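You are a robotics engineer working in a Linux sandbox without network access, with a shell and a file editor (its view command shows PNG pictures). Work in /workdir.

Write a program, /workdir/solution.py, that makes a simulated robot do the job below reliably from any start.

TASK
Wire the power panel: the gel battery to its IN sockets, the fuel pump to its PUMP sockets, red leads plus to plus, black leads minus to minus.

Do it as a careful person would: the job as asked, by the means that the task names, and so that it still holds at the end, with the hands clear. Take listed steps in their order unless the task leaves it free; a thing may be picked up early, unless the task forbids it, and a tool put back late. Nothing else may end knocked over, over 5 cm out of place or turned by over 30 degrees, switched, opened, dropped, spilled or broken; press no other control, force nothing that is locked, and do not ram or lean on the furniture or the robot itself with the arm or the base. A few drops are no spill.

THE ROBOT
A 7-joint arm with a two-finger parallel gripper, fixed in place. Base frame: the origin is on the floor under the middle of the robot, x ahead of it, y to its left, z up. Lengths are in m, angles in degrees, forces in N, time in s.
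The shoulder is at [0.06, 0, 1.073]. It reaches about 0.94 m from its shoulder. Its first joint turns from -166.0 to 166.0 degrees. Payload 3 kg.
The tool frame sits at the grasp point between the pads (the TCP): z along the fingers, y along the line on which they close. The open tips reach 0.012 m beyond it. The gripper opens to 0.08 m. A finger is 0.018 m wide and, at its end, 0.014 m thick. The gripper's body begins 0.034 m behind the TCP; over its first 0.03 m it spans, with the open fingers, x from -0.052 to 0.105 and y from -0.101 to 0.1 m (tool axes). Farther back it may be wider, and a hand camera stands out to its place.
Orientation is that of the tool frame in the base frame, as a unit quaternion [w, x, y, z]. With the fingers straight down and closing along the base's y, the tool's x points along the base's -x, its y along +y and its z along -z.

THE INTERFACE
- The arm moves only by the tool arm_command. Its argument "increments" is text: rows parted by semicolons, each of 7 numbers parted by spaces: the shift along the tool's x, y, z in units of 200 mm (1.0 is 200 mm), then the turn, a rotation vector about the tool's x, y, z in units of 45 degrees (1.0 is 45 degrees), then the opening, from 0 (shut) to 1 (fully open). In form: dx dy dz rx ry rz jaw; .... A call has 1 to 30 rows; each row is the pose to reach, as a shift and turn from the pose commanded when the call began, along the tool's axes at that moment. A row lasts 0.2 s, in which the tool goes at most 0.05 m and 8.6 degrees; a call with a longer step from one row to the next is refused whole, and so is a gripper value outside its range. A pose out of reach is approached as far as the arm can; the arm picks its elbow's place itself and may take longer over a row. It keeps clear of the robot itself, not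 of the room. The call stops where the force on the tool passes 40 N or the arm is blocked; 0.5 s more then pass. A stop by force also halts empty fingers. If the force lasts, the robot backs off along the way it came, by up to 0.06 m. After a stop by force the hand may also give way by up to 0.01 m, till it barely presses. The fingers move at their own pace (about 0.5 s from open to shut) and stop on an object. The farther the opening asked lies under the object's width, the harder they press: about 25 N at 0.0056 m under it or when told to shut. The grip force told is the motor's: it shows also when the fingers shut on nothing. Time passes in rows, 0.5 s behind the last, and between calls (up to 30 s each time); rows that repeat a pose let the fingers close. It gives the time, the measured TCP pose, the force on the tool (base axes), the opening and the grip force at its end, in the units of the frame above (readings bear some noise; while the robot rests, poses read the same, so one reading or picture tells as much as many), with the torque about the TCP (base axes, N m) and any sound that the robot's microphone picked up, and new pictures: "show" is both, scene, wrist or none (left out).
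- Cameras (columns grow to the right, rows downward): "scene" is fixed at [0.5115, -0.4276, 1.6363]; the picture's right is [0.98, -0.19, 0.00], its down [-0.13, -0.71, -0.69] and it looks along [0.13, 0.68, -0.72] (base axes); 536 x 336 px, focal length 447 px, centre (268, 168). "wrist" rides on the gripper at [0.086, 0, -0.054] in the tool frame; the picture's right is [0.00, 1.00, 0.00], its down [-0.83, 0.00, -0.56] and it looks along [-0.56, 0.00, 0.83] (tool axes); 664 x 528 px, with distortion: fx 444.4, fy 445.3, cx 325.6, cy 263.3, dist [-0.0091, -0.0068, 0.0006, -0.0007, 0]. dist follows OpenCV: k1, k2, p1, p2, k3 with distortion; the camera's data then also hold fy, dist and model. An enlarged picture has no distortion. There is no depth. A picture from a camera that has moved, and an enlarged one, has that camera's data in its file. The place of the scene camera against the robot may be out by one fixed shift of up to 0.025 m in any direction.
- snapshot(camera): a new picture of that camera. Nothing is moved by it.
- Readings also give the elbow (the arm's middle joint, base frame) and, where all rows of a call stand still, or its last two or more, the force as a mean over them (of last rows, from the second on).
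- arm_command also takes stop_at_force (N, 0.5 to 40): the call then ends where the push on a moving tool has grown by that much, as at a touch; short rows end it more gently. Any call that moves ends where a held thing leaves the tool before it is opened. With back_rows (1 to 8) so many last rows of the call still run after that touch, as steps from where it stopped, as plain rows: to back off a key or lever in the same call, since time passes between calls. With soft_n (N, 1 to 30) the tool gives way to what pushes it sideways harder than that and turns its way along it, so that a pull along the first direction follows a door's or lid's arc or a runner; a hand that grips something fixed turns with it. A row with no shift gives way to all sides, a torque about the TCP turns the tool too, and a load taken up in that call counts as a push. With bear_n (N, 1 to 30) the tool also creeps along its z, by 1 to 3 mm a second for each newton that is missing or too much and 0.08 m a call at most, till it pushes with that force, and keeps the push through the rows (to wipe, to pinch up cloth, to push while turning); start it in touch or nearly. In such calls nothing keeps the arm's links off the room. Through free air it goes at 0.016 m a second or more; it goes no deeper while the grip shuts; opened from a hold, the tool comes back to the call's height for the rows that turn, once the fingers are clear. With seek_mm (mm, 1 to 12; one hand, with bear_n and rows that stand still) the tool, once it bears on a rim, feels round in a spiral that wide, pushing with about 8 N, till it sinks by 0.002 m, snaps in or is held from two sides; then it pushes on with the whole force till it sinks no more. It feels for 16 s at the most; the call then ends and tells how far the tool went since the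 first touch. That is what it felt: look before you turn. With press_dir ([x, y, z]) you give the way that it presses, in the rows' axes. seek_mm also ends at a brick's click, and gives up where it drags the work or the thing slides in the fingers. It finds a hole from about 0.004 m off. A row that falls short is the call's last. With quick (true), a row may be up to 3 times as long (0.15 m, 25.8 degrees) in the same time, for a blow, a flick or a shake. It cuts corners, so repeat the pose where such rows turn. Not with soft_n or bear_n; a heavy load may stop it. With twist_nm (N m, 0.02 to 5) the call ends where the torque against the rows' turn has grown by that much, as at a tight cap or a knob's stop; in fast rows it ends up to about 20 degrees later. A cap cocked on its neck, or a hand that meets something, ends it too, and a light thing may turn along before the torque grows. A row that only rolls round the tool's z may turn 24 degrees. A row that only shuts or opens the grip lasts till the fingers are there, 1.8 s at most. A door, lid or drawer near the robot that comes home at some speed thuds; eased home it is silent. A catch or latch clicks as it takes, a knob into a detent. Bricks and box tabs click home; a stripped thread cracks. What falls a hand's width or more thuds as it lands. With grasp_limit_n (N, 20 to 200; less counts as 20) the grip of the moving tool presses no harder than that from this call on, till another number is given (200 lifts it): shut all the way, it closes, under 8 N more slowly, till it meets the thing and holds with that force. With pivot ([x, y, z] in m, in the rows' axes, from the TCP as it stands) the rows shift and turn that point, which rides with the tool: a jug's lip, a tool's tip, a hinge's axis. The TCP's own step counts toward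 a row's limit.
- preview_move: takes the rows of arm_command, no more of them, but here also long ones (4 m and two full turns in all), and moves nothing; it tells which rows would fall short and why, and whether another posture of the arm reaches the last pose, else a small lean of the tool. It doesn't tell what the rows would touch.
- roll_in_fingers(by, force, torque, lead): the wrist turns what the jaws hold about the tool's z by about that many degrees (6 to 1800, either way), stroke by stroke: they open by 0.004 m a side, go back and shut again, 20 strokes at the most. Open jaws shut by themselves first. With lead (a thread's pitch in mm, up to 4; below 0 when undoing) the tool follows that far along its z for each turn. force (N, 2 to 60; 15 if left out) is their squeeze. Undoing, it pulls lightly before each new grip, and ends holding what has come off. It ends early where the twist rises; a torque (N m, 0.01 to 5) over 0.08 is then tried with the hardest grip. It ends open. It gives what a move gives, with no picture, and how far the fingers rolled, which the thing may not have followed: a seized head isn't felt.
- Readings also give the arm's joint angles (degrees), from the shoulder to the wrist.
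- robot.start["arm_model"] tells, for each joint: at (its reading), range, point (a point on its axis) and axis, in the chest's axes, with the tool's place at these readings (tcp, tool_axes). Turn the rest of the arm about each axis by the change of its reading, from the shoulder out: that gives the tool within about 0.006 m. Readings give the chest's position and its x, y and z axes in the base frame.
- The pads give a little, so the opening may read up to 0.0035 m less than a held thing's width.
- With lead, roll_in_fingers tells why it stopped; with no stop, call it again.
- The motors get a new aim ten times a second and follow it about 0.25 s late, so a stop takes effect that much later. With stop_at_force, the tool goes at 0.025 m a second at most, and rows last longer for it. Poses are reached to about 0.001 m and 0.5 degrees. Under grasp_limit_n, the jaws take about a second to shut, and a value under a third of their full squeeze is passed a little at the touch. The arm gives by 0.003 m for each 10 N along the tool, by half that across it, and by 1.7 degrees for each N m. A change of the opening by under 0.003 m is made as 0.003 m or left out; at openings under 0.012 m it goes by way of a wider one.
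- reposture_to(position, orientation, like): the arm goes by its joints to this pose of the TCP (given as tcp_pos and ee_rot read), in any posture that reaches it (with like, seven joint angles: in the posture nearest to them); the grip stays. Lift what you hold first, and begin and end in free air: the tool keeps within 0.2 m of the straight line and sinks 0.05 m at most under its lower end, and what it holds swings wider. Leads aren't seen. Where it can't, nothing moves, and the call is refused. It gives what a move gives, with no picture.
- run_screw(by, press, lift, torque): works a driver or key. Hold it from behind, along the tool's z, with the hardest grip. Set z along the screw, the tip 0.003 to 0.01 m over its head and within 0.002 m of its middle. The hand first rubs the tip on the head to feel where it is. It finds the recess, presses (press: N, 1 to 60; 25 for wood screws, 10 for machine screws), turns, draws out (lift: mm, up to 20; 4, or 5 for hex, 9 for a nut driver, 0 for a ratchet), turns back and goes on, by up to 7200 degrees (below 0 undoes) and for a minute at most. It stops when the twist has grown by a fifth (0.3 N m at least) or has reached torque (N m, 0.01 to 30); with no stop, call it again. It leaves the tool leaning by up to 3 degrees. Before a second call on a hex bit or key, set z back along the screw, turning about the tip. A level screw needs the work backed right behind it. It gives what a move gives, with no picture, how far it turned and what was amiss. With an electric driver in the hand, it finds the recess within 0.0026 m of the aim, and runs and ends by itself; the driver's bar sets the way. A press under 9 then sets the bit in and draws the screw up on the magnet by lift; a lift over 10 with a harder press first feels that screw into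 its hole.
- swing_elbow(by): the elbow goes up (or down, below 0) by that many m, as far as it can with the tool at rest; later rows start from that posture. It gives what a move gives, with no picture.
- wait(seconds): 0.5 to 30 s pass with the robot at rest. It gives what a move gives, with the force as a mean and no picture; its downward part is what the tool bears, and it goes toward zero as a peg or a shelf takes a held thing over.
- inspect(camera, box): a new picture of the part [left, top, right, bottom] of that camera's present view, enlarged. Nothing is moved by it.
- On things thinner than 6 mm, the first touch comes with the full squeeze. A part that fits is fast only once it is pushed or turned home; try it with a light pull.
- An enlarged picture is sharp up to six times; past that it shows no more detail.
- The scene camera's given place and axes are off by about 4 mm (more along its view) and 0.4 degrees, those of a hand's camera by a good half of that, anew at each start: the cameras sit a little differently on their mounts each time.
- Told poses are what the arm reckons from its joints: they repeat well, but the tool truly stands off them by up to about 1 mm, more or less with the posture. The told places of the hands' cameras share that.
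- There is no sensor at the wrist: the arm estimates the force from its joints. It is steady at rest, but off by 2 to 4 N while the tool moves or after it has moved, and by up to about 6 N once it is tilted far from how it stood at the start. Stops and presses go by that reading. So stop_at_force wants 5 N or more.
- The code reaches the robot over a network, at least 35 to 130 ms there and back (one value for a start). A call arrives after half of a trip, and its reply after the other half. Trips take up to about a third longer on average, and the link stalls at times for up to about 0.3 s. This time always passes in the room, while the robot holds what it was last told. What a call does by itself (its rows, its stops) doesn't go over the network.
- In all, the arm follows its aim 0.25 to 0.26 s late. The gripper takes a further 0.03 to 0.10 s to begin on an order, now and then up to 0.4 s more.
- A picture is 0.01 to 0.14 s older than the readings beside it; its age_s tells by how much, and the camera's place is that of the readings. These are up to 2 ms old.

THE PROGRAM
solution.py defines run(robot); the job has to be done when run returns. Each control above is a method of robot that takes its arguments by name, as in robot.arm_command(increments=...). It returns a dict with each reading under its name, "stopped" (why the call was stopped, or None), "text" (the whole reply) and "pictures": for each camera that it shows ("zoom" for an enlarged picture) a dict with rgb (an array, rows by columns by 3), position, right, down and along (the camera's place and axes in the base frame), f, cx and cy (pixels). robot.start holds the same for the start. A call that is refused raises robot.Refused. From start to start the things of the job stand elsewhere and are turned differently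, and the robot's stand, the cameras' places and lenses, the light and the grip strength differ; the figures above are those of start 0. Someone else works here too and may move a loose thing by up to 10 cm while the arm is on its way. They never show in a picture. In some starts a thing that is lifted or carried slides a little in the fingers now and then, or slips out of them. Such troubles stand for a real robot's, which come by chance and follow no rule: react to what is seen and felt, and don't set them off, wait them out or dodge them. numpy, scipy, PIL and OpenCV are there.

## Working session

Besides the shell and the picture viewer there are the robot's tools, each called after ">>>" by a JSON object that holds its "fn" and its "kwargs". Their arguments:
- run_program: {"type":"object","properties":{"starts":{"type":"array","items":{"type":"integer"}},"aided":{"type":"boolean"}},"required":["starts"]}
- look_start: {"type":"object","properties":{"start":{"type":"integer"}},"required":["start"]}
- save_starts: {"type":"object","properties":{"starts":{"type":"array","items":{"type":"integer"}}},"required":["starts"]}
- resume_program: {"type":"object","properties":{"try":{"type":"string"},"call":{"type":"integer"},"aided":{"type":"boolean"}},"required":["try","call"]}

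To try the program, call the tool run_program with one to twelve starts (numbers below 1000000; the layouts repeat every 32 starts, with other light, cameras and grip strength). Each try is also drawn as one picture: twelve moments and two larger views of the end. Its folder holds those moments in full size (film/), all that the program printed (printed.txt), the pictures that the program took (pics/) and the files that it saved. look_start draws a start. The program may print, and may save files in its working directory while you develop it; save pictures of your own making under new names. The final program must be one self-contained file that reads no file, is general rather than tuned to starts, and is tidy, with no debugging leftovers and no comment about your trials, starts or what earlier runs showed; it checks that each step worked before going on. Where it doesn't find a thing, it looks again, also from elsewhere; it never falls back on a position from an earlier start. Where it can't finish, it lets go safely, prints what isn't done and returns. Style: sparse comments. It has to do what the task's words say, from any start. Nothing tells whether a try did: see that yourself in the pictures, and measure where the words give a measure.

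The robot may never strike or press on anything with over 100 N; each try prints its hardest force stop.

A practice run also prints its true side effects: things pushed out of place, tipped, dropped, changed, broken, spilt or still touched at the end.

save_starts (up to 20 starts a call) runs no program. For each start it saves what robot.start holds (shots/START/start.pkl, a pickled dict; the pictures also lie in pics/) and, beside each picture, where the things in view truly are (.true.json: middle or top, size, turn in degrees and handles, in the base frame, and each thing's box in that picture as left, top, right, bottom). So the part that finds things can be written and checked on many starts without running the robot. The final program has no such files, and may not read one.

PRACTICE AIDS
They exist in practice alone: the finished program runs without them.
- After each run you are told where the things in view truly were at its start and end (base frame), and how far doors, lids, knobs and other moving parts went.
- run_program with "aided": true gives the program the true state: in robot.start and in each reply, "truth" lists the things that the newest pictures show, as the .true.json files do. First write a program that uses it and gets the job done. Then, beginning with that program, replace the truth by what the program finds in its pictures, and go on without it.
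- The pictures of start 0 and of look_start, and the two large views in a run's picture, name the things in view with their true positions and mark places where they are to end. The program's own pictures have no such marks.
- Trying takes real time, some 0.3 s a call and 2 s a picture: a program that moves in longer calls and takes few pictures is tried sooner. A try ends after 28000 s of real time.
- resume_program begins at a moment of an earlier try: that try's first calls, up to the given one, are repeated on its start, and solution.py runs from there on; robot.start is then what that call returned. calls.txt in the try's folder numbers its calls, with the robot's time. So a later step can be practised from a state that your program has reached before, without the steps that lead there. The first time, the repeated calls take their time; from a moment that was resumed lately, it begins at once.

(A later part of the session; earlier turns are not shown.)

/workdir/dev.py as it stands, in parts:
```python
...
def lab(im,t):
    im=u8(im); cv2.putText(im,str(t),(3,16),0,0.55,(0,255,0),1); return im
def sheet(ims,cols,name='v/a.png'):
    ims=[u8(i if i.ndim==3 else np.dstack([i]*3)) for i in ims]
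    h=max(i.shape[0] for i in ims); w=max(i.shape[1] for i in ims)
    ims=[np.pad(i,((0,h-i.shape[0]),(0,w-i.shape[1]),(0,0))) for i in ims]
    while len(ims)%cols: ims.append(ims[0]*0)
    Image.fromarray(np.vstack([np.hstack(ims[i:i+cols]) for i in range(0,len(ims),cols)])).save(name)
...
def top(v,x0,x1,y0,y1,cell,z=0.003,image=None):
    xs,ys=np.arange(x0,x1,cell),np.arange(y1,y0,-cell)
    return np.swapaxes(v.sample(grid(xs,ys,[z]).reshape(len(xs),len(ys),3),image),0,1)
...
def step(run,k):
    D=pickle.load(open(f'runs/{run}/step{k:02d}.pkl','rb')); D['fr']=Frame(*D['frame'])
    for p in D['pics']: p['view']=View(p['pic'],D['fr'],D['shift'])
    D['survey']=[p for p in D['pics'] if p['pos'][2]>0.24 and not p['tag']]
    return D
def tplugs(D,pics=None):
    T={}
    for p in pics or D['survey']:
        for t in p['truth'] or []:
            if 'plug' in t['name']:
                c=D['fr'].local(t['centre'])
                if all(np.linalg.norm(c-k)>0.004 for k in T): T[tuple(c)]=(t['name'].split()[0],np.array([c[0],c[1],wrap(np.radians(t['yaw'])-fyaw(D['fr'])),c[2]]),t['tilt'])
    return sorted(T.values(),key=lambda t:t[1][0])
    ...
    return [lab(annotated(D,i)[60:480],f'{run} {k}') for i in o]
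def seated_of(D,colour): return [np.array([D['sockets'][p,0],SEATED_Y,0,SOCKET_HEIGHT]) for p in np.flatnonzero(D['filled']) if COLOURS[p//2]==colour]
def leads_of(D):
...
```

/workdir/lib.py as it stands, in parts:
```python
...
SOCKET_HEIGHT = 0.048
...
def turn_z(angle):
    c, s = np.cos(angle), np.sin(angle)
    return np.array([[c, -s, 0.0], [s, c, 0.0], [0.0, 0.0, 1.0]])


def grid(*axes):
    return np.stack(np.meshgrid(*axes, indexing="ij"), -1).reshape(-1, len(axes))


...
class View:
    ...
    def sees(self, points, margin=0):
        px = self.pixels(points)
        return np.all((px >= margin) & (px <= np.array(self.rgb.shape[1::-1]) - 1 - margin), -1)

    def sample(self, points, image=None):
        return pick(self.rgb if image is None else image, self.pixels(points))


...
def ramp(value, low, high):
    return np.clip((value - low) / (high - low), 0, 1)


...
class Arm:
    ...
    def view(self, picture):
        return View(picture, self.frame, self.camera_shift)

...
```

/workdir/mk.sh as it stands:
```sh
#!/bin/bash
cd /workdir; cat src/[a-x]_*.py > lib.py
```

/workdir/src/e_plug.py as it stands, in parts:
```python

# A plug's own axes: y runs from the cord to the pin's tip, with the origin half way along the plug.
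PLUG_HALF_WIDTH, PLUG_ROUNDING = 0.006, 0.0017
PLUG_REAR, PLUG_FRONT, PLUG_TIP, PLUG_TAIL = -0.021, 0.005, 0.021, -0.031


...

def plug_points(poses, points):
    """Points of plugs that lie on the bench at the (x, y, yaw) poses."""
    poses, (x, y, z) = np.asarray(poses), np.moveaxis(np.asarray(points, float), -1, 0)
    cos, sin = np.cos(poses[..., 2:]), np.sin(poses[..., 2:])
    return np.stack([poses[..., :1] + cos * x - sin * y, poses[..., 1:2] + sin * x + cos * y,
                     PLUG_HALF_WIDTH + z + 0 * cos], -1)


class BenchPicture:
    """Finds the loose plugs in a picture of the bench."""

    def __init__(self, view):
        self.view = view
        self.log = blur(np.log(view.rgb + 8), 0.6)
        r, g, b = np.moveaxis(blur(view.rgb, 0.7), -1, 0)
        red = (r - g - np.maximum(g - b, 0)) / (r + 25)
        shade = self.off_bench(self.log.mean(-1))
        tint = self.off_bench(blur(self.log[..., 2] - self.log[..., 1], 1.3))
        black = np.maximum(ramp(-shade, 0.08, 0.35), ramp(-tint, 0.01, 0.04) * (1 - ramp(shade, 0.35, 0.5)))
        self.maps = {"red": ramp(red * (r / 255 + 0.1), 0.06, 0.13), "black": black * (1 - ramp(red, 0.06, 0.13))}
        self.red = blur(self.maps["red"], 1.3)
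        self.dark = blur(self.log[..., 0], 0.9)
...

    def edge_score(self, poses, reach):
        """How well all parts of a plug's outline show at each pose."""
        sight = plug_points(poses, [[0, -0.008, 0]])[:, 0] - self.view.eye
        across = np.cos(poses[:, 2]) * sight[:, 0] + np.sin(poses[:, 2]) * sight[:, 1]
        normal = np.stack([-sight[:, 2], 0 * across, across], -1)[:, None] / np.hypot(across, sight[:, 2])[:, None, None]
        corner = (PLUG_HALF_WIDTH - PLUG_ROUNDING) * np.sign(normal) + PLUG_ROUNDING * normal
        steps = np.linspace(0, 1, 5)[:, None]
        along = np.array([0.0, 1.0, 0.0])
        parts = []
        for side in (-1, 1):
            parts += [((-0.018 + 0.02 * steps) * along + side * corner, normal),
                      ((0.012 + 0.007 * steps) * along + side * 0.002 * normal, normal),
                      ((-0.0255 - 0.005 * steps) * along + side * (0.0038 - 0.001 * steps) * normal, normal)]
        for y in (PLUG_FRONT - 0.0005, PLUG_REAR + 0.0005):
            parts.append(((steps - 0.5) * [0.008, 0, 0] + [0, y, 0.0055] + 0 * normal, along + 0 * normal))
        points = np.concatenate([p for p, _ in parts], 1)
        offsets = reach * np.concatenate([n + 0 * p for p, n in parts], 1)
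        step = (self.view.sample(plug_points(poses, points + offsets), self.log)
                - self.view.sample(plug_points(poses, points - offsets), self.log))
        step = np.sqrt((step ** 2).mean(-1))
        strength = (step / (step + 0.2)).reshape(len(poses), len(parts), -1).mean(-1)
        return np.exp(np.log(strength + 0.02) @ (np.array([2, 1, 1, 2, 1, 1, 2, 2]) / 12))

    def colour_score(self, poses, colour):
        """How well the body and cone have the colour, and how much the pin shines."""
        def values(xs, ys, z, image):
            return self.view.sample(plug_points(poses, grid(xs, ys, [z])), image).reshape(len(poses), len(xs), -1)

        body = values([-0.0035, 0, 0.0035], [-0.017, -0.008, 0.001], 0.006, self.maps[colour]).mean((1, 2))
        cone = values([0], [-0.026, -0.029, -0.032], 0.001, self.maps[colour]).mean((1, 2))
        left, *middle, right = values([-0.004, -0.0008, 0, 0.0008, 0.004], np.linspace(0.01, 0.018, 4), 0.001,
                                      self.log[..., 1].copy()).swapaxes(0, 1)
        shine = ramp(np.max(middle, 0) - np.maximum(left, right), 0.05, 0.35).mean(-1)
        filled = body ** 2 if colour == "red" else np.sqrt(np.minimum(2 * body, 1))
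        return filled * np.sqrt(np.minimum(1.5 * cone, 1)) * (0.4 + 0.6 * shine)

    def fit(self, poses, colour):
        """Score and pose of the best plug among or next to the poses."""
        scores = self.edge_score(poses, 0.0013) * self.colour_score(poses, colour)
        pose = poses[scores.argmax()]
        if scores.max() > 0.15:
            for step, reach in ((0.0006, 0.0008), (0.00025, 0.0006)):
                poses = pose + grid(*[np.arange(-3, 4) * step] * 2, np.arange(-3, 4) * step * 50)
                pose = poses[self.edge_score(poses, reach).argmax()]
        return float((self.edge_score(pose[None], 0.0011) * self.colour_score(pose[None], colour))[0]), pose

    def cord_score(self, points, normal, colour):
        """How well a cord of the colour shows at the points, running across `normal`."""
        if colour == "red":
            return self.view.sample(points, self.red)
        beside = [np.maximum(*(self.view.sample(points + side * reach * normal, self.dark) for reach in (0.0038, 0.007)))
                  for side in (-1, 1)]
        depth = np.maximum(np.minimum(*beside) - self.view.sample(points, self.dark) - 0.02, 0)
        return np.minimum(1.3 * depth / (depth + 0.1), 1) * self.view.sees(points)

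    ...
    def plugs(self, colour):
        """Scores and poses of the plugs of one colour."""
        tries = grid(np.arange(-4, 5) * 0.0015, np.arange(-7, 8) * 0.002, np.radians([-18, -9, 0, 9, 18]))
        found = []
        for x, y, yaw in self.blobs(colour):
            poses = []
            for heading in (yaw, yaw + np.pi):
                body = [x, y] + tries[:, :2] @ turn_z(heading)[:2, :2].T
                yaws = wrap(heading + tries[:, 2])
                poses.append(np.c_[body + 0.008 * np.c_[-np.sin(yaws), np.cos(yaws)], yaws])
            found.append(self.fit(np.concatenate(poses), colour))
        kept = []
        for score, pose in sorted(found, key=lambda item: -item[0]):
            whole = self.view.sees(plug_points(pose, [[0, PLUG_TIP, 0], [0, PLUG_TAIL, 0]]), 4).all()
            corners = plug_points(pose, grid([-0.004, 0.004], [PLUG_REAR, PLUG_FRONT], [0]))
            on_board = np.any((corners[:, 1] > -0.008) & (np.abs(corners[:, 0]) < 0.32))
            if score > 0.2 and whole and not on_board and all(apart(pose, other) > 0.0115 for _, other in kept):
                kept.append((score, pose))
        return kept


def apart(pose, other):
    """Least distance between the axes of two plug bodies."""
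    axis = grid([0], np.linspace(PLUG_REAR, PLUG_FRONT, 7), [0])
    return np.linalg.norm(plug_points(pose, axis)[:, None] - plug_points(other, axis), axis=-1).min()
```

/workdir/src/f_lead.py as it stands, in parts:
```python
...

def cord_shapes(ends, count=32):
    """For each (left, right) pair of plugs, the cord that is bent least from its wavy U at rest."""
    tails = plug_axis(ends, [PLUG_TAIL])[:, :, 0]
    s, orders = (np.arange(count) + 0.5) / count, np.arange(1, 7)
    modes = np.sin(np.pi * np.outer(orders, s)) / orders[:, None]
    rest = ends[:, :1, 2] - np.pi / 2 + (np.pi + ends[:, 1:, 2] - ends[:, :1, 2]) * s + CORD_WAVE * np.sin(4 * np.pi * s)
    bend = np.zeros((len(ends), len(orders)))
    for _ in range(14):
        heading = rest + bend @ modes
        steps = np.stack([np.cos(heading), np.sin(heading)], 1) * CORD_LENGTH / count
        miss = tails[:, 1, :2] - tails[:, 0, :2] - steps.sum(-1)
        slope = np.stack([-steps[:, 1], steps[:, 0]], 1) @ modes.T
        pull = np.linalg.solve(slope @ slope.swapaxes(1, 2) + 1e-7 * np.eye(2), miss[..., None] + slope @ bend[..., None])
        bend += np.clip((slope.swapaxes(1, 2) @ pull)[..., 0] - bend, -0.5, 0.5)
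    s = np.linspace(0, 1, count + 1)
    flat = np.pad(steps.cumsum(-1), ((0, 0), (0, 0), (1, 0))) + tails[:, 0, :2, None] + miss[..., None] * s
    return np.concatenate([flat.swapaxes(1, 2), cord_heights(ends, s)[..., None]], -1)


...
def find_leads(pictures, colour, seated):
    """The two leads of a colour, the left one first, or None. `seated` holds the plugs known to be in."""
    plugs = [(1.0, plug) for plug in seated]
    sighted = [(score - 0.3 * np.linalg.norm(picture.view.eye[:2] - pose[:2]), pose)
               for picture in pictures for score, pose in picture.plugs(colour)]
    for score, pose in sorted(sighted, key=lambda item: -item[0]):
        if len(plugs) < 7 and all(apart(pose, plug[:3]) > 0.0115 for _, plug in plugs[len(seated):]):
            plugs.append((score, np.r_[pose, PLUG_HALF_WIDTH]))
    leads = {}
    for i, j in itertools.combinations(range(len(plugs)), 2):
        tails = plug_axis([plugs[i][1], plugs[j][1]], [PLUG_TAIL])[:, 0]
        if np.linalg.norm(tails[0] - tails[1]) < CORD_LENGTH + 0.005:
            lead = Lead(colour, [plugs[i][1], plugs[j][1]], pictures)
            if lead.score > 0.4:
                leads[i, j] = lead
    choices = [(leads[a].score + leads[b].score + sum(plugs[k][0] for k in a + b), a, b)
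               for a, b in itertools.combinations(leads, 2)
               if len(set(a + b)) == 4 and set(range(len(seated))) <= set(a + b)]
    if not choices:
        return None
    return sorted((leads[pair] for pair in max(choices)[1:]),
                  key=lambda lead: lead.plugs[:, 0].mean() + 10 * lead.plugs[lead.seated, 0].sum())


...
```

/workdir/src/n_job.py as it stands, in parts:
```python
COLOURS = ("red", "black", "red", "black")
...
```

```bash
cd /workdir && cat runs/009_start14/log.txt | cut -c1-200 | head -90; ls runs/009_start14 | head -30
```

```text
sockets [ 0.7 -0.   0.6 -0.3  0.7 -0.   0.6 -0.2  0.8  0.1  0.2 -0.3  0.8  0.1  0.2 -0.3]
STEP 0 c18 -225,-103,21 -108,-61,20 (0.99) | -7,-50,-30 97,-117,-33 (0.97) | 64,-50,-12 185,-77,-12 (0.91) | 140,-57,-27 246,-121,-29 (0.95) {'1/2': -1, '3/2': 1}
 plan b3L! b1L@-6 b1R@0 b1L@-16 r0R! r2L! r2R! r0L@-24 b1R! b1L! b3R! r0L!
  hover c20 t26 [121.2 -97.   99.2] F [-2. -0.  0.] o25.0 0.46 [-0.8  0.6 -5.1] 
  shut c23 t30 [134.8 -67.3  16. ] F [-1.  2.  2.] o11.2 
  ready c26 t36 [129. -39.  59.] F [-2. -0.  1.] o11.2 
  seek c28 t40 [129.9 -15.   57.4] F [-3. -2.  1.] o11.2 heard: snap it sank and bears again, or 
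  pull c29 t42 [129.9 -15.1  57.3] F [-2.  1.  0.] o11.2 the force on the tool change
  again c30 t44 [130.  -14.7  57.2] F [ -7. -20.   6.] o11.2 
STEP 1 c38 -225,-103,20 -108,-61,20 (0.99) | -7,-51,-30 98,-118,-28 (0.97) | 64,-50,-12 185,-76,-12 (0.97) | in 246,-121,-33 (0.95) {'1/2': -1, '3/2': 1}
 plan b1L@-6 b1R@0 r2L! r2R! b1L@-16 b3R! r0R! r0L@-24 b1R! b1L! r0L!
  hover c40 t59 [-24.1 -93.1  99.4] F [-2. -1.  0.] o24.5 0.3 [0.2 0.4 0. ] 
  shut c43 t63 [-12.5 -61.   16.4] F [-3. -1.  1.] o11.2 
  laid c47 t70 [-60.3 -70.3  17. ] F [-2.  1.  2.] o11.2 
STEP 2 c56 -225,-103,20 -109,-61,20 (0.96) | -62,-57,-1 98,-117,-31 (0.95) | 64,-50,-12 185,-76,-12 (0.96) | in 246,-121,-33 (0.95) {'1/2': -1, '3/2': 1}
 plan b1R@0 r2L! r2R! b1L@-16 b3R! r0R! b1R! b1L! r0L!
  hover c58 t85 [  74.6 -155.3  100.2] F [-1.  2.  0.] o24.8 0.43 [-0.6  0.  -5.1] 
  shut c61 t88 [  91.7 -127.7   15.9] F [-3. -1.  1.] o11.2 
  laid c65 t96 [ -0.2 -69.8  17.4] F [-3. -1.  1.] o11.2 
STEP 3 c74 -225,-103,19 -109,-61,16 (0.99) | -59,-60,1 -3,-59,31 (0.95) | 64,-50,-12 185,-76,-12 (0.96) | in 246,-121,-33 (0.95) {'3/2': 1}
 plan b1L@-14 b1R! r2L! r0R! r2R! b3R! b1L! r0L!
  hover c76 t110 [ -58.4 -105.1   99.7] F [-3. -0.  0.] o25.5 0.28 [ 0.8  0.  -0. ] 
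  shut c79 t114 [-58.9 -72.1  16.1] F [-1.  0.  2.] o11.2 
  laid c83 t121 [-139.7  -69.8   17.5] F [-3. -0.  2.] o11.2 
STEP 4 c92 -225,-103,19 -106,-60,15 (0.99) | -140,-59,0 -7,-56,-14 (0.96) | 64,-50,-12 185,-77,-12 (0.98) | in 245,-121,-33 (0.95) {'1/0': 1, '3/2': 1}
 plan r2L! r2R! b1R! r0R! b1L! r0L! b3R!
  hover c94 t136 [ 54.7 -93.1  99.8] F [-3. -1. -0.] o24.5 0.45 [ 1.   0.4 -0.7] 
  shut c97 t140 [ 61.8 -61.3  17. ] F [-2. -1.  1.] o11.2 
  ready c100 t145 [ 95.5 -39.   58.5] F [-4.  1.  0.] o11.2 
  seek c102 t150 [ 95.7 -16.   58.7] F [-3. -2. -1.] o11.2 heard: snap it sank and bears again, or 
  pull c103 t151 [ 95.7 -16.   58.7] F [-3. -0. -1.] o11.2 the force on the tool change
  again c104 t152 [ 95.9 -15.9  58.6] F [ -7. -20.   4.] o11.2 
STEP 5 c112 -225,-103,19 -106,-60,14 (0.99) | -140,-59,0 -8,-56,-13 (0.96) | in 185,-77,-3 (0.99) | in 246,-121,-33 (0.93) {'1/0': 1, '3/2': 1}
 plan r0R! b1R! r2R! b1L! b3R! r0L!
  hover c114 t167 [ -95.  -102.3  100.1] F [-2.  2.  0.] o25.5 0.41 [0.4 0.  0. ] 
  shut c117 t170 [-102.3  -72.1   16.2] F [-3. -0.  1.] o11.2 
  ready c120 t176 [-94.7 -39.8  58.1] F [-2. -1.  0.] o11.2 
  seek c122 t181 [-94.5 -16.1  58.1] F [-1. -4.  0.] o11.2 heard: snap it sank and bears again, or 
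  pull c123 t182 [-94.5 -16.1  58.1] F [-2. -1. -0.] o11.2 the force on the tool change
  again c124 t183 [-94.4 -16.   58.2] F [ -3. -21.   3.] o11.2 
STEP 6 c132 -225,-102,26 in (0.99) | -140,-58,-1 -6,-57,-8 (0.94) | in 186,-77,-4 (0.99) | in 245,-121,-33 (0.94) {'0/1': -1, '3/2': 1}
 plan r2R! b3R! b1R! b1L! r0L!
  hover c134 t198 [ 182.7 -121.3  101.3] F [-1.  1. -1.] o25.0 0.63 [ 0.  -0.2  0.7] 
  shut c137 t202 [184.7 -89.7  16.1] F [-3. -2.  1.] o11.2 
  ready c140 t207 [230.4 -38.2  58.1] F [-1.  1.  0.] o11.2 
  seek c142 t211 [230.7 -16.7  58.6] F [-1.  0. -1.] o11.2 heard: snap it sank and bears again, or 
  pull c143 t213 [230.7 -17.1  58.5] F [-1.  2. -2.] o11.2 the force on the tool change
  again c144 t214 [230.9 -16.5  58.4] F [ -7. -19.   3.] o11.2 
STEP 7 c152 -225,-102,27 in (0.99) | -141,-58,-2 -7,-57,-13 (0.94) | in in (0.99) | in 246,-119,-39 (0.95) {'0/1': -1, '3/2': 1}
 plan b1R! b1L! r0L! b3R!
  hover c154 t228 [-17.4 -99.  100.3] F [-0.  0. -0.] o25.0 0.25 [0.4 0.9 0. ] 
  shut c157 t232 [-10.1 -68.7  17.4] F [-2.  0. -0.] o11.2 
  ready c160 t237 [-60.1 -39.3  58.6] F [-3. -0.  1.] o11.2 
  seek c162 t242 [-60.4 -17.5  59.5] F [-3. -1.  2.] o11.2 heard: snap it sank and bears again, or 
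  pull c163 t244 [-60.3 -17.7  59.5] F [-3.  0.  1.] o11.2 the force on the tool change
  again c164 t245 [-60.3 -17.2  59.3] F [ -5. -19.   4.] o11.2 
STEP 8 c172 -225,-102,30 in (0.98) | -141,-59,-14 in (0.87) | in in (0.99) | in 246,-120,-39 (0.94) {'1/0': 1, '3/2': 1}
 plan b1L! r0L! b3R!
  hover c174 t261 [-151.9 -101.9   99.4] F [-2. -1.  0.] o25.3 0.41 [ 1.3  0.3 -1. ] 
  shut c177 t265 [-144.5  -70.5   17.2] F [-3.  1.  1.] o11.2 
  ready c180 t271 [-185.2  -38.5   58.4] F [-3. -0.  1.] o11.2 
  seek c182 t276 [-185.4  -16.1   59. ] F [-4. -3. -1.] o11.2 heard: snap it sank and bears again, or 
  pull c183 t277 [-185.4  -16.2   59. ] F [-4. -2. -1.] o11.2 the force on the tool change
  again c184 t279 [-185.4  -15.9   59.1] F [ -3. -19.   3.] o11.2 
STEP 9 c192 -225,-102,30 in (0.99) | in in (0.87) | in in (0.99) | in 245,-120,-39 (0.95) {'1/0': 1, '3/2': 1}
 plan b3R! r0L!
  hover c194 t293 [ 217.  -154.6  100.1] F [-5.  1.  1.] o25.3 0.45 [ 0.4  0.6 -2.7] 
  shut c197 t296 [ 238.  -129.2   17.4] F [-1.  1.  2.] o11.2 
  ready c200 t302 [264.4 -39.4  57.4] F [-2. -0.  1.] o11.2 
  seek c202 t306 [264.4 -17.6  59.5] F [-3. -2. -0.] o11.2 heard: snap it sank and bears again, or 
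  pull c203 t308 [264.4 -17.7  59.5] F [-3. -2. -1.] o11.2 the force on the tool change
  again c204 t309 [264.6 -17.5  59.6] F [-10. -20.   3.] o11.2 
STEP 10 c212 -225,-102,30 in (0.99) | in in (0.87) | in in (0.97) | in in (0.87) {'1/0': 1, '3/2': 1}
 plan r0L!
  hover c214 t323 [-202.6 -140.6  100. ] F [-2. -1.  1.] o25.3 0.6 [ 0.3 -0.2 -0.7] 
  shut c217 t326 [-219.5 -112.    17.1] F [-2. -0.  1.] o11.2 
  ready c220 t332 [-220.1  -40.    58.6] F [-1.  0.  2.] o11.2 
  seek c222 t337 [-219.4  -15.6   58.7] F [-1. -2. -1.] o11.2 heard: snap it sank and bears again, or 
  pull c223 t338 [-219.4  -15.6   58.7] F [-1. -0. -1.] o11.2 the force on the tool change
  again c224 t340 [-219.4  -15.3   58.7] F [ -1. -19.   3.] o11.2 
STEP 11 c232 in in (0.96) | in in (0.87) | in in (0.97) | in in (0.87) {'1/0': 1, '3/2': 1}
calls.txt
film
film.png
log.txt
pics
printed.txt
solution.py
step00.pkl
step01.pkl
step02.pkl
step03.pkl
step04.pkl
step05.pkl
step06.pkl
step07.pkl
step08.pkl
step09.pkl
step10.pkl
step11.pkl
step12.pkl
```

View /workdir/start0/pics/000_scene.png

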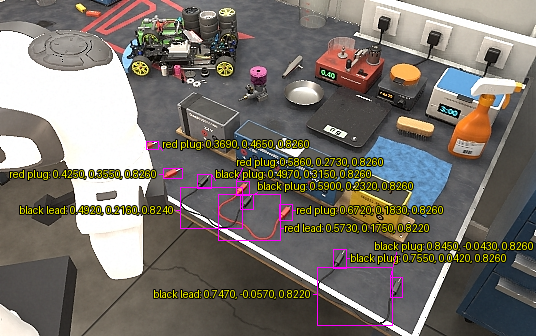

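View /workdir/runs/009_start14/film.png

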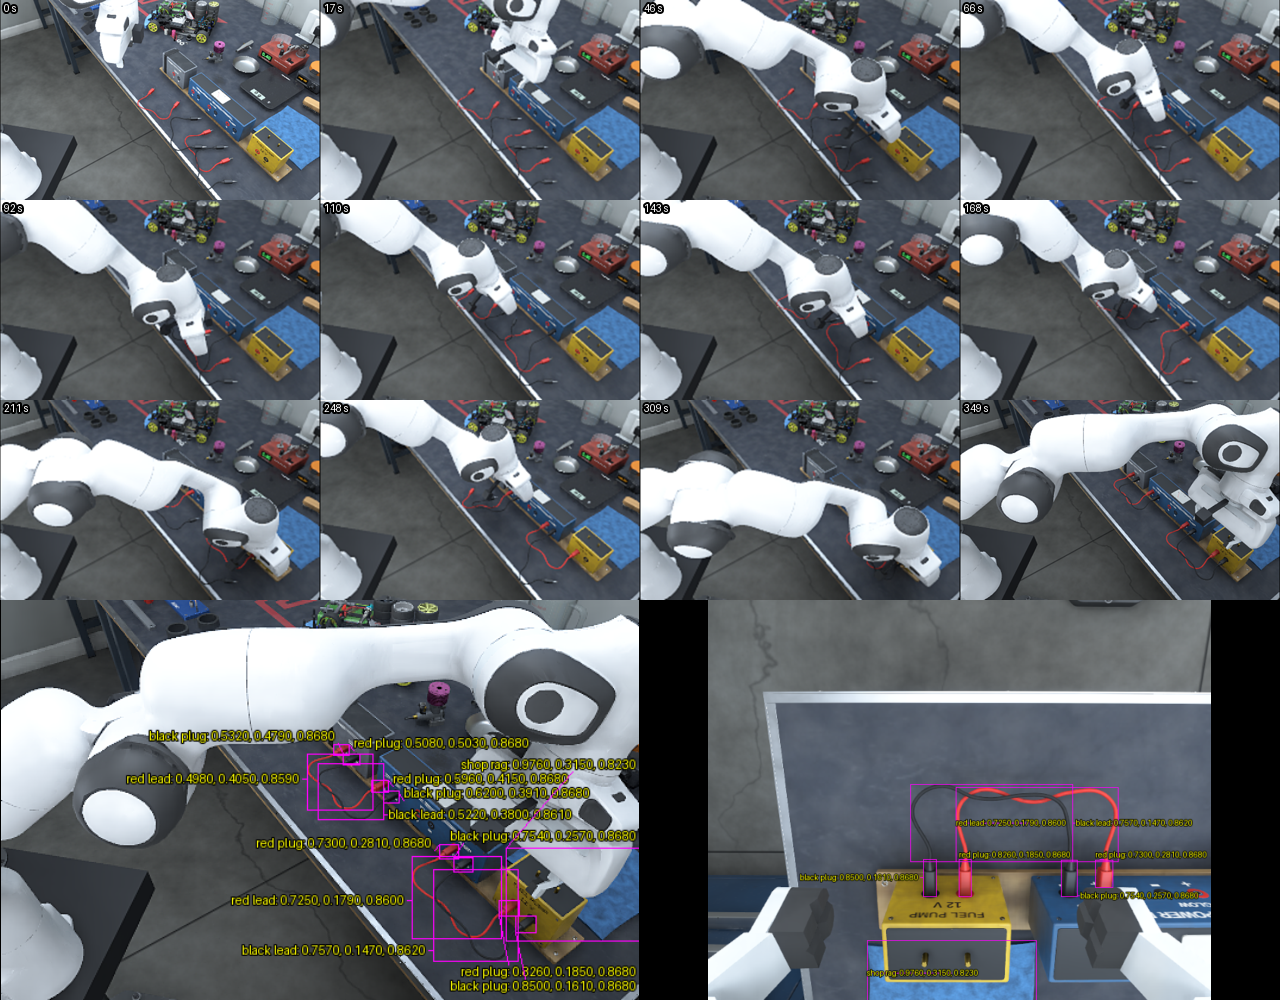

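```bash
cd /workdir && cat t_plan.py; cat runs/009_start14/printed.txt; tail -5 runs/009_start14/calls.txt | cut -c1-250; python3 -c "
from dev import *
D=step('009_start14',11)
for p in D['survey']:
    for t in p['truth']: print(t)
    break
"
```

```text
from dev import *
def go(n,L):
    t=time.time(); P=Planner(L); t1=time.time(); pl=P.plan(np.zeros(8)); t2=time.time(); p,q=pl[0]; g=P.best_grip(p,q[3]>0.01,0)
    pts=lead_points(np.array([l.plugs for l in L]),np.array([resample(l.cord,33)[0] for l in L])).reshape(-1,4)
    print(n,[round(l.score,2) for l in L],f'{t1-t:.1f}+{t2-t1:.1f}s',len(pl),round(P.cost,1),'g',g,way_in(P.grips[p,g],P.places[p,0],pts)[:2]*1000,show_plan(pl))
for run,k in (('009_start7',5),('009_start7',8),('009_start7',9),('009_start3',3),('009_start3',8),('009_start0',14),('009_start0',20)):
    go((run[4:],k),leads_of(step(run,k)))
for s,D in datas('008'):
    S,fr=prep(D)
    pics=[BenchPicture(View(D['shots'][n]['pic'],fr,S)) for n in ('t0','t1','t2')]
    r,b=find_leads(pics,'red',[]),find_leads(pics,'black',[]); go(s,[r[0],b[0],r[1],b[1]])
filled [1 1 1 1 1 1 1 1] steps 13
228 344.5 s snapshot
229 346.7 s arm_command
230 346.8 s snapshot
231 348.9 s arm_command
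232 349.0 s snapshot
{'name': 'red lead', 'centre': [0.498, 0.405, 0.859], 'corners': [[0.576, 0.394, 0.868], [0.487, 0.483, 0.868], [0.441, 0.442, 0.858], [0.535, 0.349, 0.856]], 'top_z': 0.868}
{'name': 'red plug', 'centre': [0.508, 0.503, 0.868], 'size': [0.012, 0.012, 0.042], 'yaw': -45.0, 'tilt': 90, 'foot_top_z': [0.862, 0.874]}
{'name': 'red plug', 'centre': [0.596, 0.415, 0.868], 'size': [0.012, 0.012, 0.042], 'yaw': -45.0, 'tilt': 90, 'foot_top_z': [0.862, 0.874]}
{'name': 'black lead', 'centre': [0.522, 0.38, 0.861], 'corners': [[0.6, 0.37, 0.868], [0.511, 0.459, 0.868], [0.467, 0.421, 0.86], [0.56, 0.326, 0.86]], 'top_z': 0.868}
{'name': 'black plug', 'centre': [0.532, 0.479, 0.868], 'size': [0.012, 0.012, 0.042], 'yaw': -45.0, 'tilt': 90, 'foot_top_z': [0.862, 0.874]}
{'name': 'black plug', 'centre': [0.62, 0.391, 0.868], 'size': [0.012, 0.012, 0.042], 'yaw': -45.0, 'tilt': 90, 'foot_top_z': [0.862, 0.874]}
{'name': 'red lead', 'centre': [0.725, 0.179, 0.86], 'corners': [[0.806, 0.164, 0.868], [0.71, 0.26, 0.868], [0.668, 0.22, 0.859], [0.766, 0.122, 0.858]], 'top_z': 0.868}
{'name': 'red plug', 'centre': [0.73, 0.281, 0.868], 'size': [0.012, 0.012, 0.042], 'yaw': -45.0, 'tilt': 90, 'foot_top_z': [0.862, 0.874]}
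{'name': 'red plug', 'centre': [0.826, 0.185, 0.868], 'size': [0.012, 0.012, 0.042], 'yaw': -45.0, 'tilt': 90, 'foot_top_z': [0.862, 0.874]}
{'name': 'black lead', 'centre': [0.757, 0.147, 0.862], 'corners': [[0.829, 0.14, 0.868], [0.734, 0.236, 0.868], [0.704, 0.189, 0.863], [0.792, 0.09, 0.859]], 'top_z': 0.868}
{'name': 'black plug', 'centre': [0.754, 0.257, 0.868], 'size': [0.012, 0.012, 0.042], 'yaw': -45.0, 'tilt': 90, 'foot_top_z': [0.862, 0.874]}
{'name': 'black plug', 'centre': [0.85, 0.161, 0.868], 'size': [0.012, 0.012, 0.042], 'yaw': -45.0, 'tilt': 89, 'foot_top_z': [0.862, 0.874]}
{'name': 'nitro engine', 'centre': [0.664, 0.683, 0.865], 'size': [0.046, 0.095, 0.09], 'yaw': -65.0, 'tilt': 0, 'foot_top_z': [0.82, 0.91]}
{'name': 'clutch shoe', 'centre': [0.51, 0.787, 0.822], 'size': [0.023, 0.023, 0.005], 'yaw': -6.0, 'tilt': 0, 'foot_top_z': [0.82, 0.825]}
```

```bash
cd /workdir && cp -r src src_009 && python3 - <<'EOF'
import re
p='src/e_plug.py'; s=open(p).read()
s=s.replace('''# A plug's own axes: y runs from the cord to the pin's tip, with the origin half way along the plug.
PLUG_HALF_WIDTH, PLUG_ROUNDING = 0.006, 0.0017
PLUG_REAR, PLUG_FRONT, PLUG_TIP, PLUG_TAIL = -0.021, 0.005, 0.021, -0.031
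''','''# A plug's pose is (x, y, yaw, height). Its own y runs from the cord to the pin's tip.
PLUG_HALF_WIDTH, PLUG_ROUNDING = 0.006, 0.0017
PLUG_REAR, PLUG_FRONT, PLUG_TIP, PLUG_TAIL = -0.021, 0.005, 0.021, -0.031
SEATED_Y = -0.006
''')
s=s.replace('''def plug_points(poses, points):
    """Points of plugs that lie on the bench at the (x, y, yaw) poses."""
    poses, (x, y, z) = np.asarray(poses), np.moveaxis(np.asarray(points, float), -1, 0)
    cos, sin = np.cos(poses[..., 2:]), np.sin(poses[..., 2:])
    return np.stack([poses[..., :1] + cos * x - sin * y, poses[..., 1:2] + sin * x + cos * y,
                     PLUG_HALF_WIDTH + z + 0 * cos], -1)
''','''def plug_points(poses, points):
    x, y, yaw, height = np.moveaxis(np.asarray(poses, float)[..., None], -2, 0)
    across, along, up = np.moveaxis(np.asarray(points, float), -1, 0)
    cos, sin = np.cos(yaw), np.sin(yaw)
    return np.stack([x + cos * across - sin * along, y + sin * across + cos * along, height + up], -1)


def plug_axis(poses, along):
    return plug_points(poses, grid([0], along, [0]))


def poses_around(pose, step):
    steps = np.arange(-3, 4) * step
    return pose + grid(steps, steps, 50 * steps, [0])


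def apart(pose, other):
    """Least distance between the axes of two plug bodies."""
    along = np.linspace(PLUG_REAR, PLUG_FRONT, 7)
    return np.linalg.norm(plug_axis(pose, along)[:, None] - plug_axis(other, along), axis=-1).min()
''')
s=s[:s.rindex('def apart(pose, other):')].rstrip()+'\n'
s=s.replace('''    """Finds the loose plugs in a picture of the bench."""''','''    """Finds plugs and cords in a picture of the bench."""''')
s=s.replace('def edge_score(self, poses, reach):','def edge_score(self, poses, reach, pin):')
s=s.replace('''        return np.exp(np.log(strength + 0.02) @ (np.array([2, 1, 1, 2, 1, 1, 2, 2]) / 12))''','''        return np.exp(np.average(np.log(strength + 0.02), 1, [2, pin, 1, 2, pin, 1, 2 * pin, 2]))''')
s=s.replace('def colour_score(self, poses, colour):','def colour_score(self, poses, colour, pin):')
s=s.replace('(0.4 + 0.6 * shine)','(0.4 + 0.6 * shine if pin else 1)')
a=s.index('    def fit(self'); b=s.index('    def cord_score')
s=s[:a]+'''    def fit(self, poses, colour, pin=True):
        """Score and pose of the best plug among or next to the poses; `pin` tells whether its pin should show."""
        scores = self.edge_score(poses, 0.0013, pin) * self.colour_score(poses, colour, pin)
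        pose = poses[scores.argmax()]
        if scores.max() > 0.15:
            for step, reach in ((0.0006, 0.0008), (0.00025, 0.0006)):
                poses = poses_around(pose, step)
                pose = poses[self.edge_score(poses, reach, pin).argmax()]
        return float((self.edge_score(pose[None], 0.0011, pin) * self.colour_score(pose[None], colour, pin))[0]), pose

'''+s[b:]
s=s.replace("np.c_[-np.sin(yaws), np.cos(yaws)], yaws])","np.c_[-np.sin(yaws), np.cos(yaws)], yaws, np.full(len(yaws), PLUG_HALF_WIDTH)])")
s=s.replace("self.view.sees(plug_points(pose, [[0, PLUG_TIP, 0], [0, PLUG_TAIL, 0]]), 4)","self.view.sees(plug_axis(pose, [PLUG_TIP, PLUG_TAIL]), 4)")
open(p,'w').write(s)
p='src/f_lead.py'; s=open(p).read()
a=s.index('SEATED_Y'); b=s.index('def cord_shapes')
s=s[:a]+'\n\n'+s[b:]
s=s.replace("apart(pose, plug[:3])","apart(pose, plug)").replace("plugs.append((score, np.r_[pose, PLUG_HALF_WIDTH]))","plugs.append((score, pose))")
open(p,'w').write(s)
EOF
mv src/n_job.py old_job.py; ./mk.sh; cat > t_seat.py <<'EOF'
from dev import *
import os,sys
R={}
for run in ('009_start0','009_start3','009_start7','009_start14'):
    for k in range(1,14,2):
        if not os.path.exists(f'runs/{run}/step{k:02d}.pkl'): break
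        D=step(run,k)
        if len(D['survey'])<3: continue
        B=[BenchPicture(p['view']) for p in D['survey']]
        for p in range(8):
            x=D['sockets'][p,0]; b=min(B,key=lambda b:abs(b.view.eye[0]-x))
            sc,q=b.fit(grid(x+np.arange(-1,2)*0.001,SEATED_Y+np.arange(-14,3)*0.001,[-0.04,0,0.04],[SOCKET_HEIGHT]),COLOURS[p//2],False)
            R.setdefault((bool(D['filled'][p]),COLOURS[p//2]),[]).append([sc,(q[0]-x)*1000,q[1]*1000,np.degrees(q[2])])
        for p in D['pics']:
            if abs(p['pos'][2]-0.1)<0.005 and not p['tag']:
                L=step(run,k-1)['leads']; P=[(q,COLOURS[i]) for i,l in enumerate(L) for q in l['plugs'] if q[3]<0.01]
                tgt=p['pos']+p['axes'][:,2]*0.09; q,c=min(P,key=lambda t:np.linalg.norm(t[0][:2]-tgt[:2]))
                b=BenchPicture(p['view']); sc,f=b.fit(poses_around(q,0.001),c,False)
                R.setdefault(('hover',c),[]).append([sc,*((f-q)[:3]*[1000,1000,57])])
                for d in ([0.012,0,0,0],[0,0.012,0,0],[0,-0.012,0,0],[-0.03,-0.02,0,0]):
                    sc,f=b.fit(poses_around(q+d,0.001),c,False); R.setdefault(('hover-off',c),[]).append([sc,0,0,0])
for k,v in R.items(): print(k,len(v)); print(np.percentile(v,[0,10,50,90,100],axis=0).T.round(2).tolist())
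EOF
time python3 t_seat.py
```

```text
(False, 'red') 73
[[0.0, 0.0, 0.0, 0.0, 0.0], [-1.0, -1.0, -1.0, -1.0, -1.0], [-20.0, -20.0, -20.0, -20.0, -20.0], [-2.29, -2.29, -2.29, -2.29, -2.29]]
(False, 'black') 75
[[0.18, 0.22, 0.28, 0.35, 0.39], [-2.05, -0.75, 0.55, 2.01, 3.3], [-9.05, -8.58, -4.0, -1.95, -1.45], [-9.6, -8.88, -3.29, 8.88, 9.6]]
('hover', 'black') 12
[[0.36, 0.5, 0.55, 0.63, 0.68], [-3.0, -2.62, -1.35, 0.22, 0.6], [-2.2, -1.7, -0.22, 0.7, 0.75], [-5.41, -4.96, -0.78, 3.12, 3.56]]
('hover-off', 'black') 48
[[0.0, 0.01, 0.36, 0.53, 0.57], [0.0, 0.0, 0.0, 0.0, 0.0], [0.0, 0.0, 0.0, 0.0, 0.0], [0.0, 0.0, 0.0, 0.0, 0.0]]
('hover', 'red') 13
[[0.75, 0.76, 0.79, 0.8, 0.8], [-1.65, -1.4, -0.35, 0.63, 1.0], [-1.35, -1.25, -0.6, 0.32, 0.75], [-1.14, -1.0, -0.29, 1.68, 1.85]]
('hover-off', 'red') 52
[[0.0, 0.0, 0.11, 0.64, 0.66], [0.0, 0.0, 0.0, 0.0, 0.0], [0.0, 0.0, 0.0, 0.0, 0.0], [0.0, 0.0, 0.0, 0.0, 0.0]]
(True, 'black') 25
[[0.24, 0.36, 0.52, 0.59, 0.63], [-1.6, -1.35, 0.6, 1.6, 2.45], [-5.45, -5.31, -5.0, -4.45, -4.25], [-3.72, -3.18, 1.58, 2.64, 3.29]]
(True, 'red') 27
[[0.66, 0.67, 0.7, 0.74, 0.75], [-1.35, -0.91, -0.25, 1.23, 2.2], [-6.0, -5.6, -5.25, -5.0, -4.6], [-1.72, -1.58, 0.0, 1.29, 3.72]]
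real	0m7.011s
user	0m6.794s
sys	0m0.340s
```

```bash
cd /workdir && cat > t1.py <<'EOF'
from dev import *
import os
ims=[]; E={}
for run in ('009_start0','009_start3','009_start7','009_start14'):
    for k in range(1,14):
        if not os.path.exists(f'runs/{run}/step{k:02d}.pkl'): break
        D=step(run,k)
        if len(D['survey'])<3: continue
        if k==9:
          for p in (2,3,6,7):
            x=D['sockets'][p,0]; v=min((q['view'] for q in D['survey']),key=lambda v:abs(v.eye[0]-x))
            ims.append(lab(top(v,x-0.04,x+0.04,-0.06,0.015,0.0003,0.048)*1.5,f'{run[9:]} {p} {int(D["filled"][p])}'))
        for p in D['pics']:
            if abs(p['pos'][2]-0.1)<0.005 and not p['tag']:
                L=step(run,k-1)['leads']; P=[(q,COLOURS[i]) for i,l in enumerate(L) for q in l['plugs'] if q[3]<0.01]
                tgt=p['pos']+p['axes'][:,2]*0.09; q,c=min(P,key=lambda t:np.linalg.norm(t[0][:2]-tgt[:2]))
                b=BenchPicture(p['view']); sc,f=b.fit(poses_around(q,0.001),c,False)
                t=min(tplugs(D,[p]),key=lambda t:np.linalg.norm(t[1][:2]-q[:2]))[1]
                for n,e in (('over',q),('hover',f)): E.setdefault((n,c),[]).append([*((e-t)[:2]@turn_z(t[2])[:2,:2]*1000),np.degrees(e[2]-t[2])])
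for k,v in E.items(): print(k,len(v),np.mean(v,0).round(1),np.std(v,0).round(1),np.abs(v).max(0).round(1))
sheet(ims,4)
EOF
python3 t1.py
```

```text
('over', 'black') 22 [ 1.3 -0.6  2.2] [1.4 0.7 1.9] [4.4 1.7 5.6]
('hover', 'black') 22 [ 0.7 -1.3  1. ] [1.1 0.9 2.6] [3.4 3.8 8.4]
('over', 'red') 24 [ 0.2 -0.4  0. ] [1.2 0.9 0.6] [3.1 2.5 1.4]
('hover', 'red') 24 [-0.1 -0.8 -0.2] [0.9 0.6 0.6] [2.3 2.  1.3]
```

View /workdir/v/a.png

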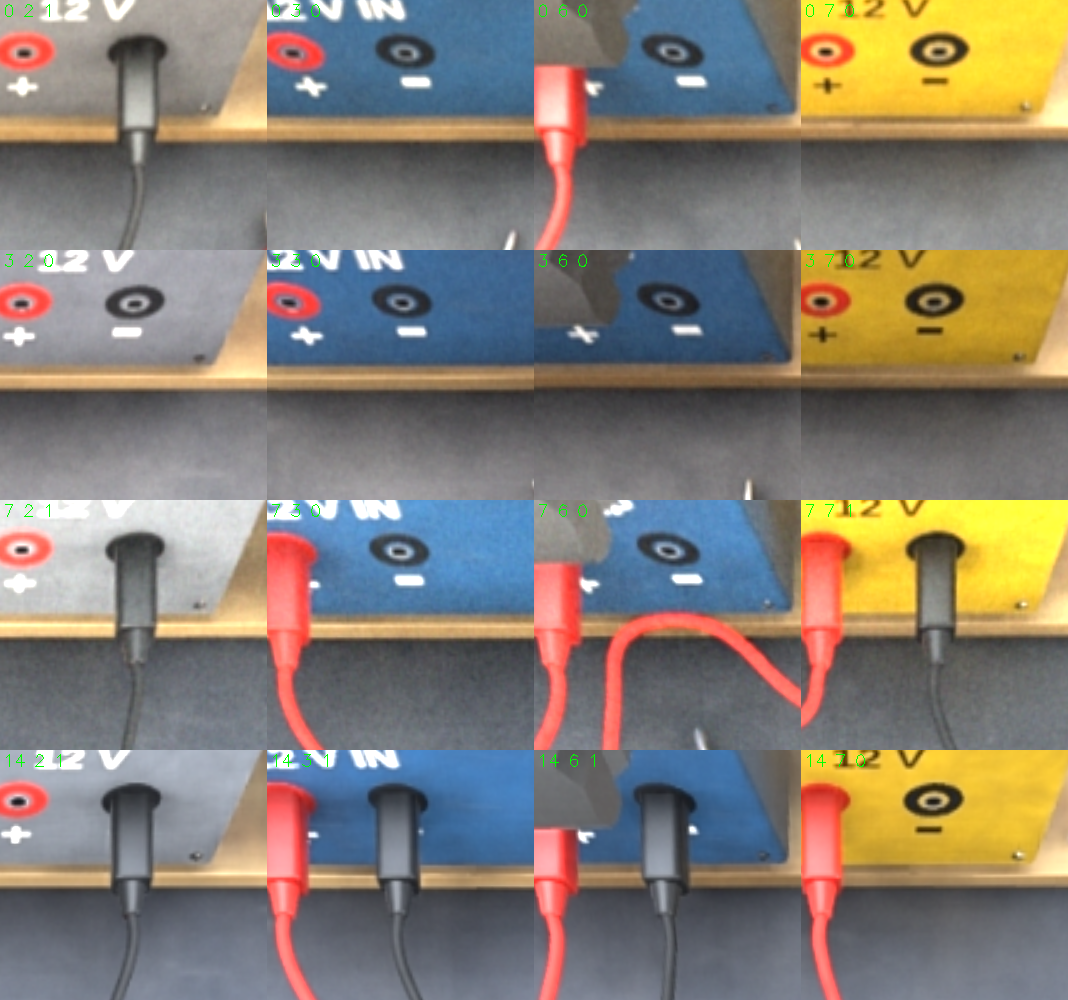

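```bash
cd /workdir && python3 - <<'EOF'
p='src/e_plug.py'; s=open(p).read()
s=s.replace('''    def cord_score(''','''    def plug_in(self, x, colour):
        """Score and pose of a plug that sticks in the socket at x."""
        poses = grid(x + np.arange(-1, 2) * 0.001, SEATED_Y + np.arange(-14, 3) * 0.001, [-0.04, 0, 0.04], [SOCKET_HEIGHT])
        score, pose = self.fit(poses, colour, False)
        top = plug_points(pose, grid([0], np.linspace(-0.018, 0.003, 22), [PLUG_HALF_WIDTH]))
        mottle = np.abs(np.diff(self.view.sample(top, self.log), axis=0)).sum(0).mean()
        self.mottle = mottle
        return score * self.view.sees(top).all() * (1 - ramp(mottle, 1.0, 2.0)), pose

    def cord_score(''')
open(p,'w').write(s)
EOF
./mk.sh; cat > t_seat.py <<'EOF'
from dev import *
import os,sys
R={}
for run in ('009_start0','009_start3','009_start7','009_start14'):
    for k in range(1,14,2):
        if not os.path.exists(f'runs/{run}/step{k:02d}.pkl'): break
        D=step(run,k)
        if len(D['survey'])<3: continue
        B=[BenchPicture(p['view']) for p in D['survey']]
        for p in range(8):
            x=D['sockets'][p,0]
            sc,q,m=max([(*b.plug_in(x,COLOURS[p//2]),b.mottle) for b in B if abs(b.view.eye[0]-x)<0.15],key=lambda t:(t[0],-t[2]))
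            R.setdefault((bool(D['filled'][p]),COLOURS[p//2]),[]).append([sc,m,(q[0]-x)*1000,q[1]*1000,np.degrees(q[2])])
            if p//2%2 and (sc>0.1)!=D['filled'][p]: print(run,k,p,sc,m)
for k,v in R.items(): print(k,len(v)); print(np.percentile(v,[0,10,50,90,100],axis=0).T.round(2).tolist())
EOF
time python3 t_seat.py
```

```text
009_start0 1 6 0.18481286012172196 1.2674345
009_start0 3 6 0.23984646950081798 1.0653392
009_start0 7 6 0.2196558830310617 1.182387
009_start0 9 6 0.23371778717069822 1.0766689
009_start0 11 6 0.20958772781635904 1.1240624
009_start3 1 6 0.23076858097293532 0.94411916
009_start3 3 6 0.1615734530088986 1.2114185
009_start3 5 6 0.2749442199130451 0.96925503
009_start3 7 6 0.24219906292753324 1.0564808
009_start3 9 6 0.3447105782427748 0.5311752
009_start3 11 6 0.1627506254348087 1.2019008
009_start7 1 6 0.1602280450520919 1.471861
009_start7 5 6 0.2508796029450814 0.73804283
009_start7 7 6 0.23775509764105354 0.9554234
(False, 'red') 73
[[0.0, 0.0, 0.0, 0.0, 0.0], [1.2, 1.46, 1.59, 1.82, 2.0], [-1.0, -1.0, -1.0, -1.0, -1.0], [-20.0, -20.0, -20.0, -20.0, -20.0], [-2.29, -2.29, -2.29, -2.29, -2.29]]
(False, 'black') 75
[[0.0, 0.0, 0.0, 0.23, 0.34], [0.53, 1.1, 2.97, 5.04, 6.35], [-2.05, -1.06, 0.25, 2.2, 3.3], [-9.05, -8.83, -5.6, -1.8, -1.45], [-9.6, -8.05, 0.43, 8.88, 9.6]]
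(True, 'black') 25
[[0.21, 0.23, 0.5, 0.59, 0.63], [0.62, 0.77, 0.95, 1.4, 1.48], [-1.6, -1.35, 0.6, 1.83, 2.45], [-6.95, -5.35, -5.0, -4.6, -4.25], [-3.72, -3.18, 0.29, 2.64, 3.29]]
(True, 'red') 27
[[0.66, 0.67, 0.7, 0.74, 0.75], [0.59, 0.63, 0.68, 0.9, 1.04], [-1.35, -0.91, -0.25, 1.23, 2.2], [-6.0, -5.6, -5.25, -5.0, -4.6], [-1.72, -1.58, 0.0, 1.29, 3.72]]
real	0m5.179s
user	0m5.234s
sys	0m0.183s
```

```bash
cd /workdir && sed -i 's/ramp(mottle, 1.0, 2.0)/ramp(mottle, 1.5, 2.5)/' src/e_plug.py && ./mk.sh && sed -i 's/for b in B if abs(b.view.eye\[0\]-x)<0.15\]/for b in [min(B,key=lambda b:abs(b.view.eye[0]-x))]]/; s/range(1,14,2)/range(1,22)/' t_seat.py && python3 t_seat.py
```

```text
009_start0 1 6 0.19053482285358525 1.6631247
009_start0 2 2 0.11493285685528429 2.0733895
009_start0 2 6 0.2431224609852692 1.5239974
009_start0 3 6 0.1156327761308151 1.9330002
009_start0 4 6 0.2937083214624061 1.3296671
009_start0 5 6 0.12067710691158987 1.8978806
009_start0 6 3 0.13127329874209304 2.1143878
009_start0 6 6 0.15893492191592332 1.6745148
009_start0 7 6 0.16435761205934787 1.7850422
009_start0 9 6 0.1526091548496632 1.9203362
009_start0 10 6 0.14032570292879812 2.0813494
009_start0 12 6 0.31037571270312364 1.4486169
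009_start0 14 3 0.10701210942307794 2.1283133
009_start3 1 3 0.13504590915220005 1.9320277
009_start3 1 6 0.1586428902678872 1.6373724
009_start3 2 6 0.18957137311047387 1.552949
009_start3 3 6 0.21887528292728212 1.4513756
009_start3 4 6 0.13111252037491525 1.886859
009_start3 5 6 0.1517327623213666 1.8075598
009_start3 6 6 0.11226284904829203 2.191168
009_start3 8 3 0.10258592129020365 2.189159
009_start3 9 6 0.11169214830290311 2.1760194
009_start3 10 3 0.15009924104075625 1.9366598
009_start3 11 3 0.11578247684542943 2.1269515
009_start3 12 6 0.1882767784460834 1.6148545
009_start3 14 6 0.1345155536618281 1.7172004
009_start7 1 6 0.3033823416131901 1.471861
009_start7 2 6 0.26311867561964575 1.6905705
009_start7 3 3 0.15618603594602462 1.9099436
009_start7 3 6 0.23476808645727368 1.6609839
009_start7 4 6 0.299237058828262 1.6005521
009_start7 5 6 0.21261280678820652 1.8683935
009_start7 6 6 0.2487246941395867 1.7258534
009_start7 7 6 0.28077340450101207 1.7065268
009_start7 8 6 0.21692669447426255 1.8119618
009_start7 9 6 0.14780744320038214 1.8159982
009_start14 3 3 0.15440717315502164 1.7790551
(False, 'red') 146
[[0.0, 0.0, 0.0, 0.0, 0.0], [1.2, 1.49, 1.65, 1.87, 2.15], [-1.0, -1.0, -1.0, -1.0, -1.0], [-20.0, -20.0, -20.0, -20.0, -20.0], [-2.29, -2.29, -2.29, -2.29, -2.29]]
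(False, 'black') 150
[[0.0, 0.0, 0.0, 0.17, 0.31], [1.33, 1.72, 2.9, 5.05, 7.28], [-2.45, -0.76, 0.58, 2.2, 3.55], [-9.3, -8.8, -3.85, -1.95, -1.45], [-9.6, -8.88, -3.29, 8.24, 9.6]]
(True, 'black') 70
[[0.17, 0.29, 0.51, 0.58, 0.63], [0.72, 0.81, 1.2, 1.42, 1.48], [-1.6, -1.26, 1.0, 2.2, 2.45], [-6.1, -5.51, -5.0, -4.35, -3.65], [-3.72, -2.88, 0.14, 2.31, 5.01]]
(True, 'red') 74
[[0.65, 0.68, 0.71, 0.74, 0.75], [0.59, 0.63, 0.81, 1.04, 1.09], [-1.35, -0.75, 0.0, 1.95, 2.45], [-6.0, -5.6, -5.25, -5.0, -4.6], [-1.86, -1.72, 0.57, 3.01, 4.01]]
```

```bash
cd /workdir && sed -i 's/mottle = np.abs(np.diff(self.view.sample(top, self.log), axis=0)).sum(0).mean()/mottle = np.abs(np.diff(self.view.sample(top, self.log) @ [1, 0, -1])).sum() + np.abs(np.diff(self.view.sample(top, self.log)[:, 0])).sum()/; s/ramp(mottle, 1.5, 2.5)/ramp(mottle, 2.0, 3.0)/' src/e_plug.py && ./mk.sh && python3 t_seat.py
```

```text
009_start0 3 6 0.11325729486496798 2.444648265838623
009_start0 4 6 0.21135354741511506 2.2803964614868164
009_start0 6 6 0.13128669335593024 2.318115711212158
009_start0 7 6 0.12592364252967908 2.452230453491211
(False, 'red') 146
[[0.0, 0.0, 0.0, 0.0, 0.0], [2.79, 2.98, 3.29, 4.28, 4.52], [-1.0, -1.0, -1.0, -1.0, -1.0], [-20.0, -20.0, -20.0, -20.0, -20.0], [-2.29, -2.29, -2.29, -2.29, -2.29]]
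(False, 'black') 150
[[0.0, 0.0, 0.0, 0.0, 0.21], [2.28, 3.05, 4.29, 7.2, 9.8], [-2.45, -0.76, 0.58, 2.2, 3.55], [-9.3, -8.8, -3.85, -1.95, -1.45], [-9.6, -8.88, -3.29, 8.24, 9.6]]
(True, 'black') 70
[[0.17, 0.29, 0.51, 0.58, 0.63], [0.87, 0.95, 1.31, 1.57, 1.65], [-1.6, -1.26, 1.0, 2.2, 2.45], [-6.1, -5.51, -5.0, -4.35, -3.65], [-3.72, -2.88, 0.14, 2.31, 5.01]]
(True, 'red') 74
[[0.65, 0.68, 0.71, 0.74, 0.75], [0.73, 0.79, 1.07, 1.44, 1.57], [-1.35, -0.75, 0.0, 1.95, 2.45], [-6.0, -5.6, -5.25, -5.0, -4.6], [-1.86, -1.72, 0.57, 3.01, 4.01]]
```

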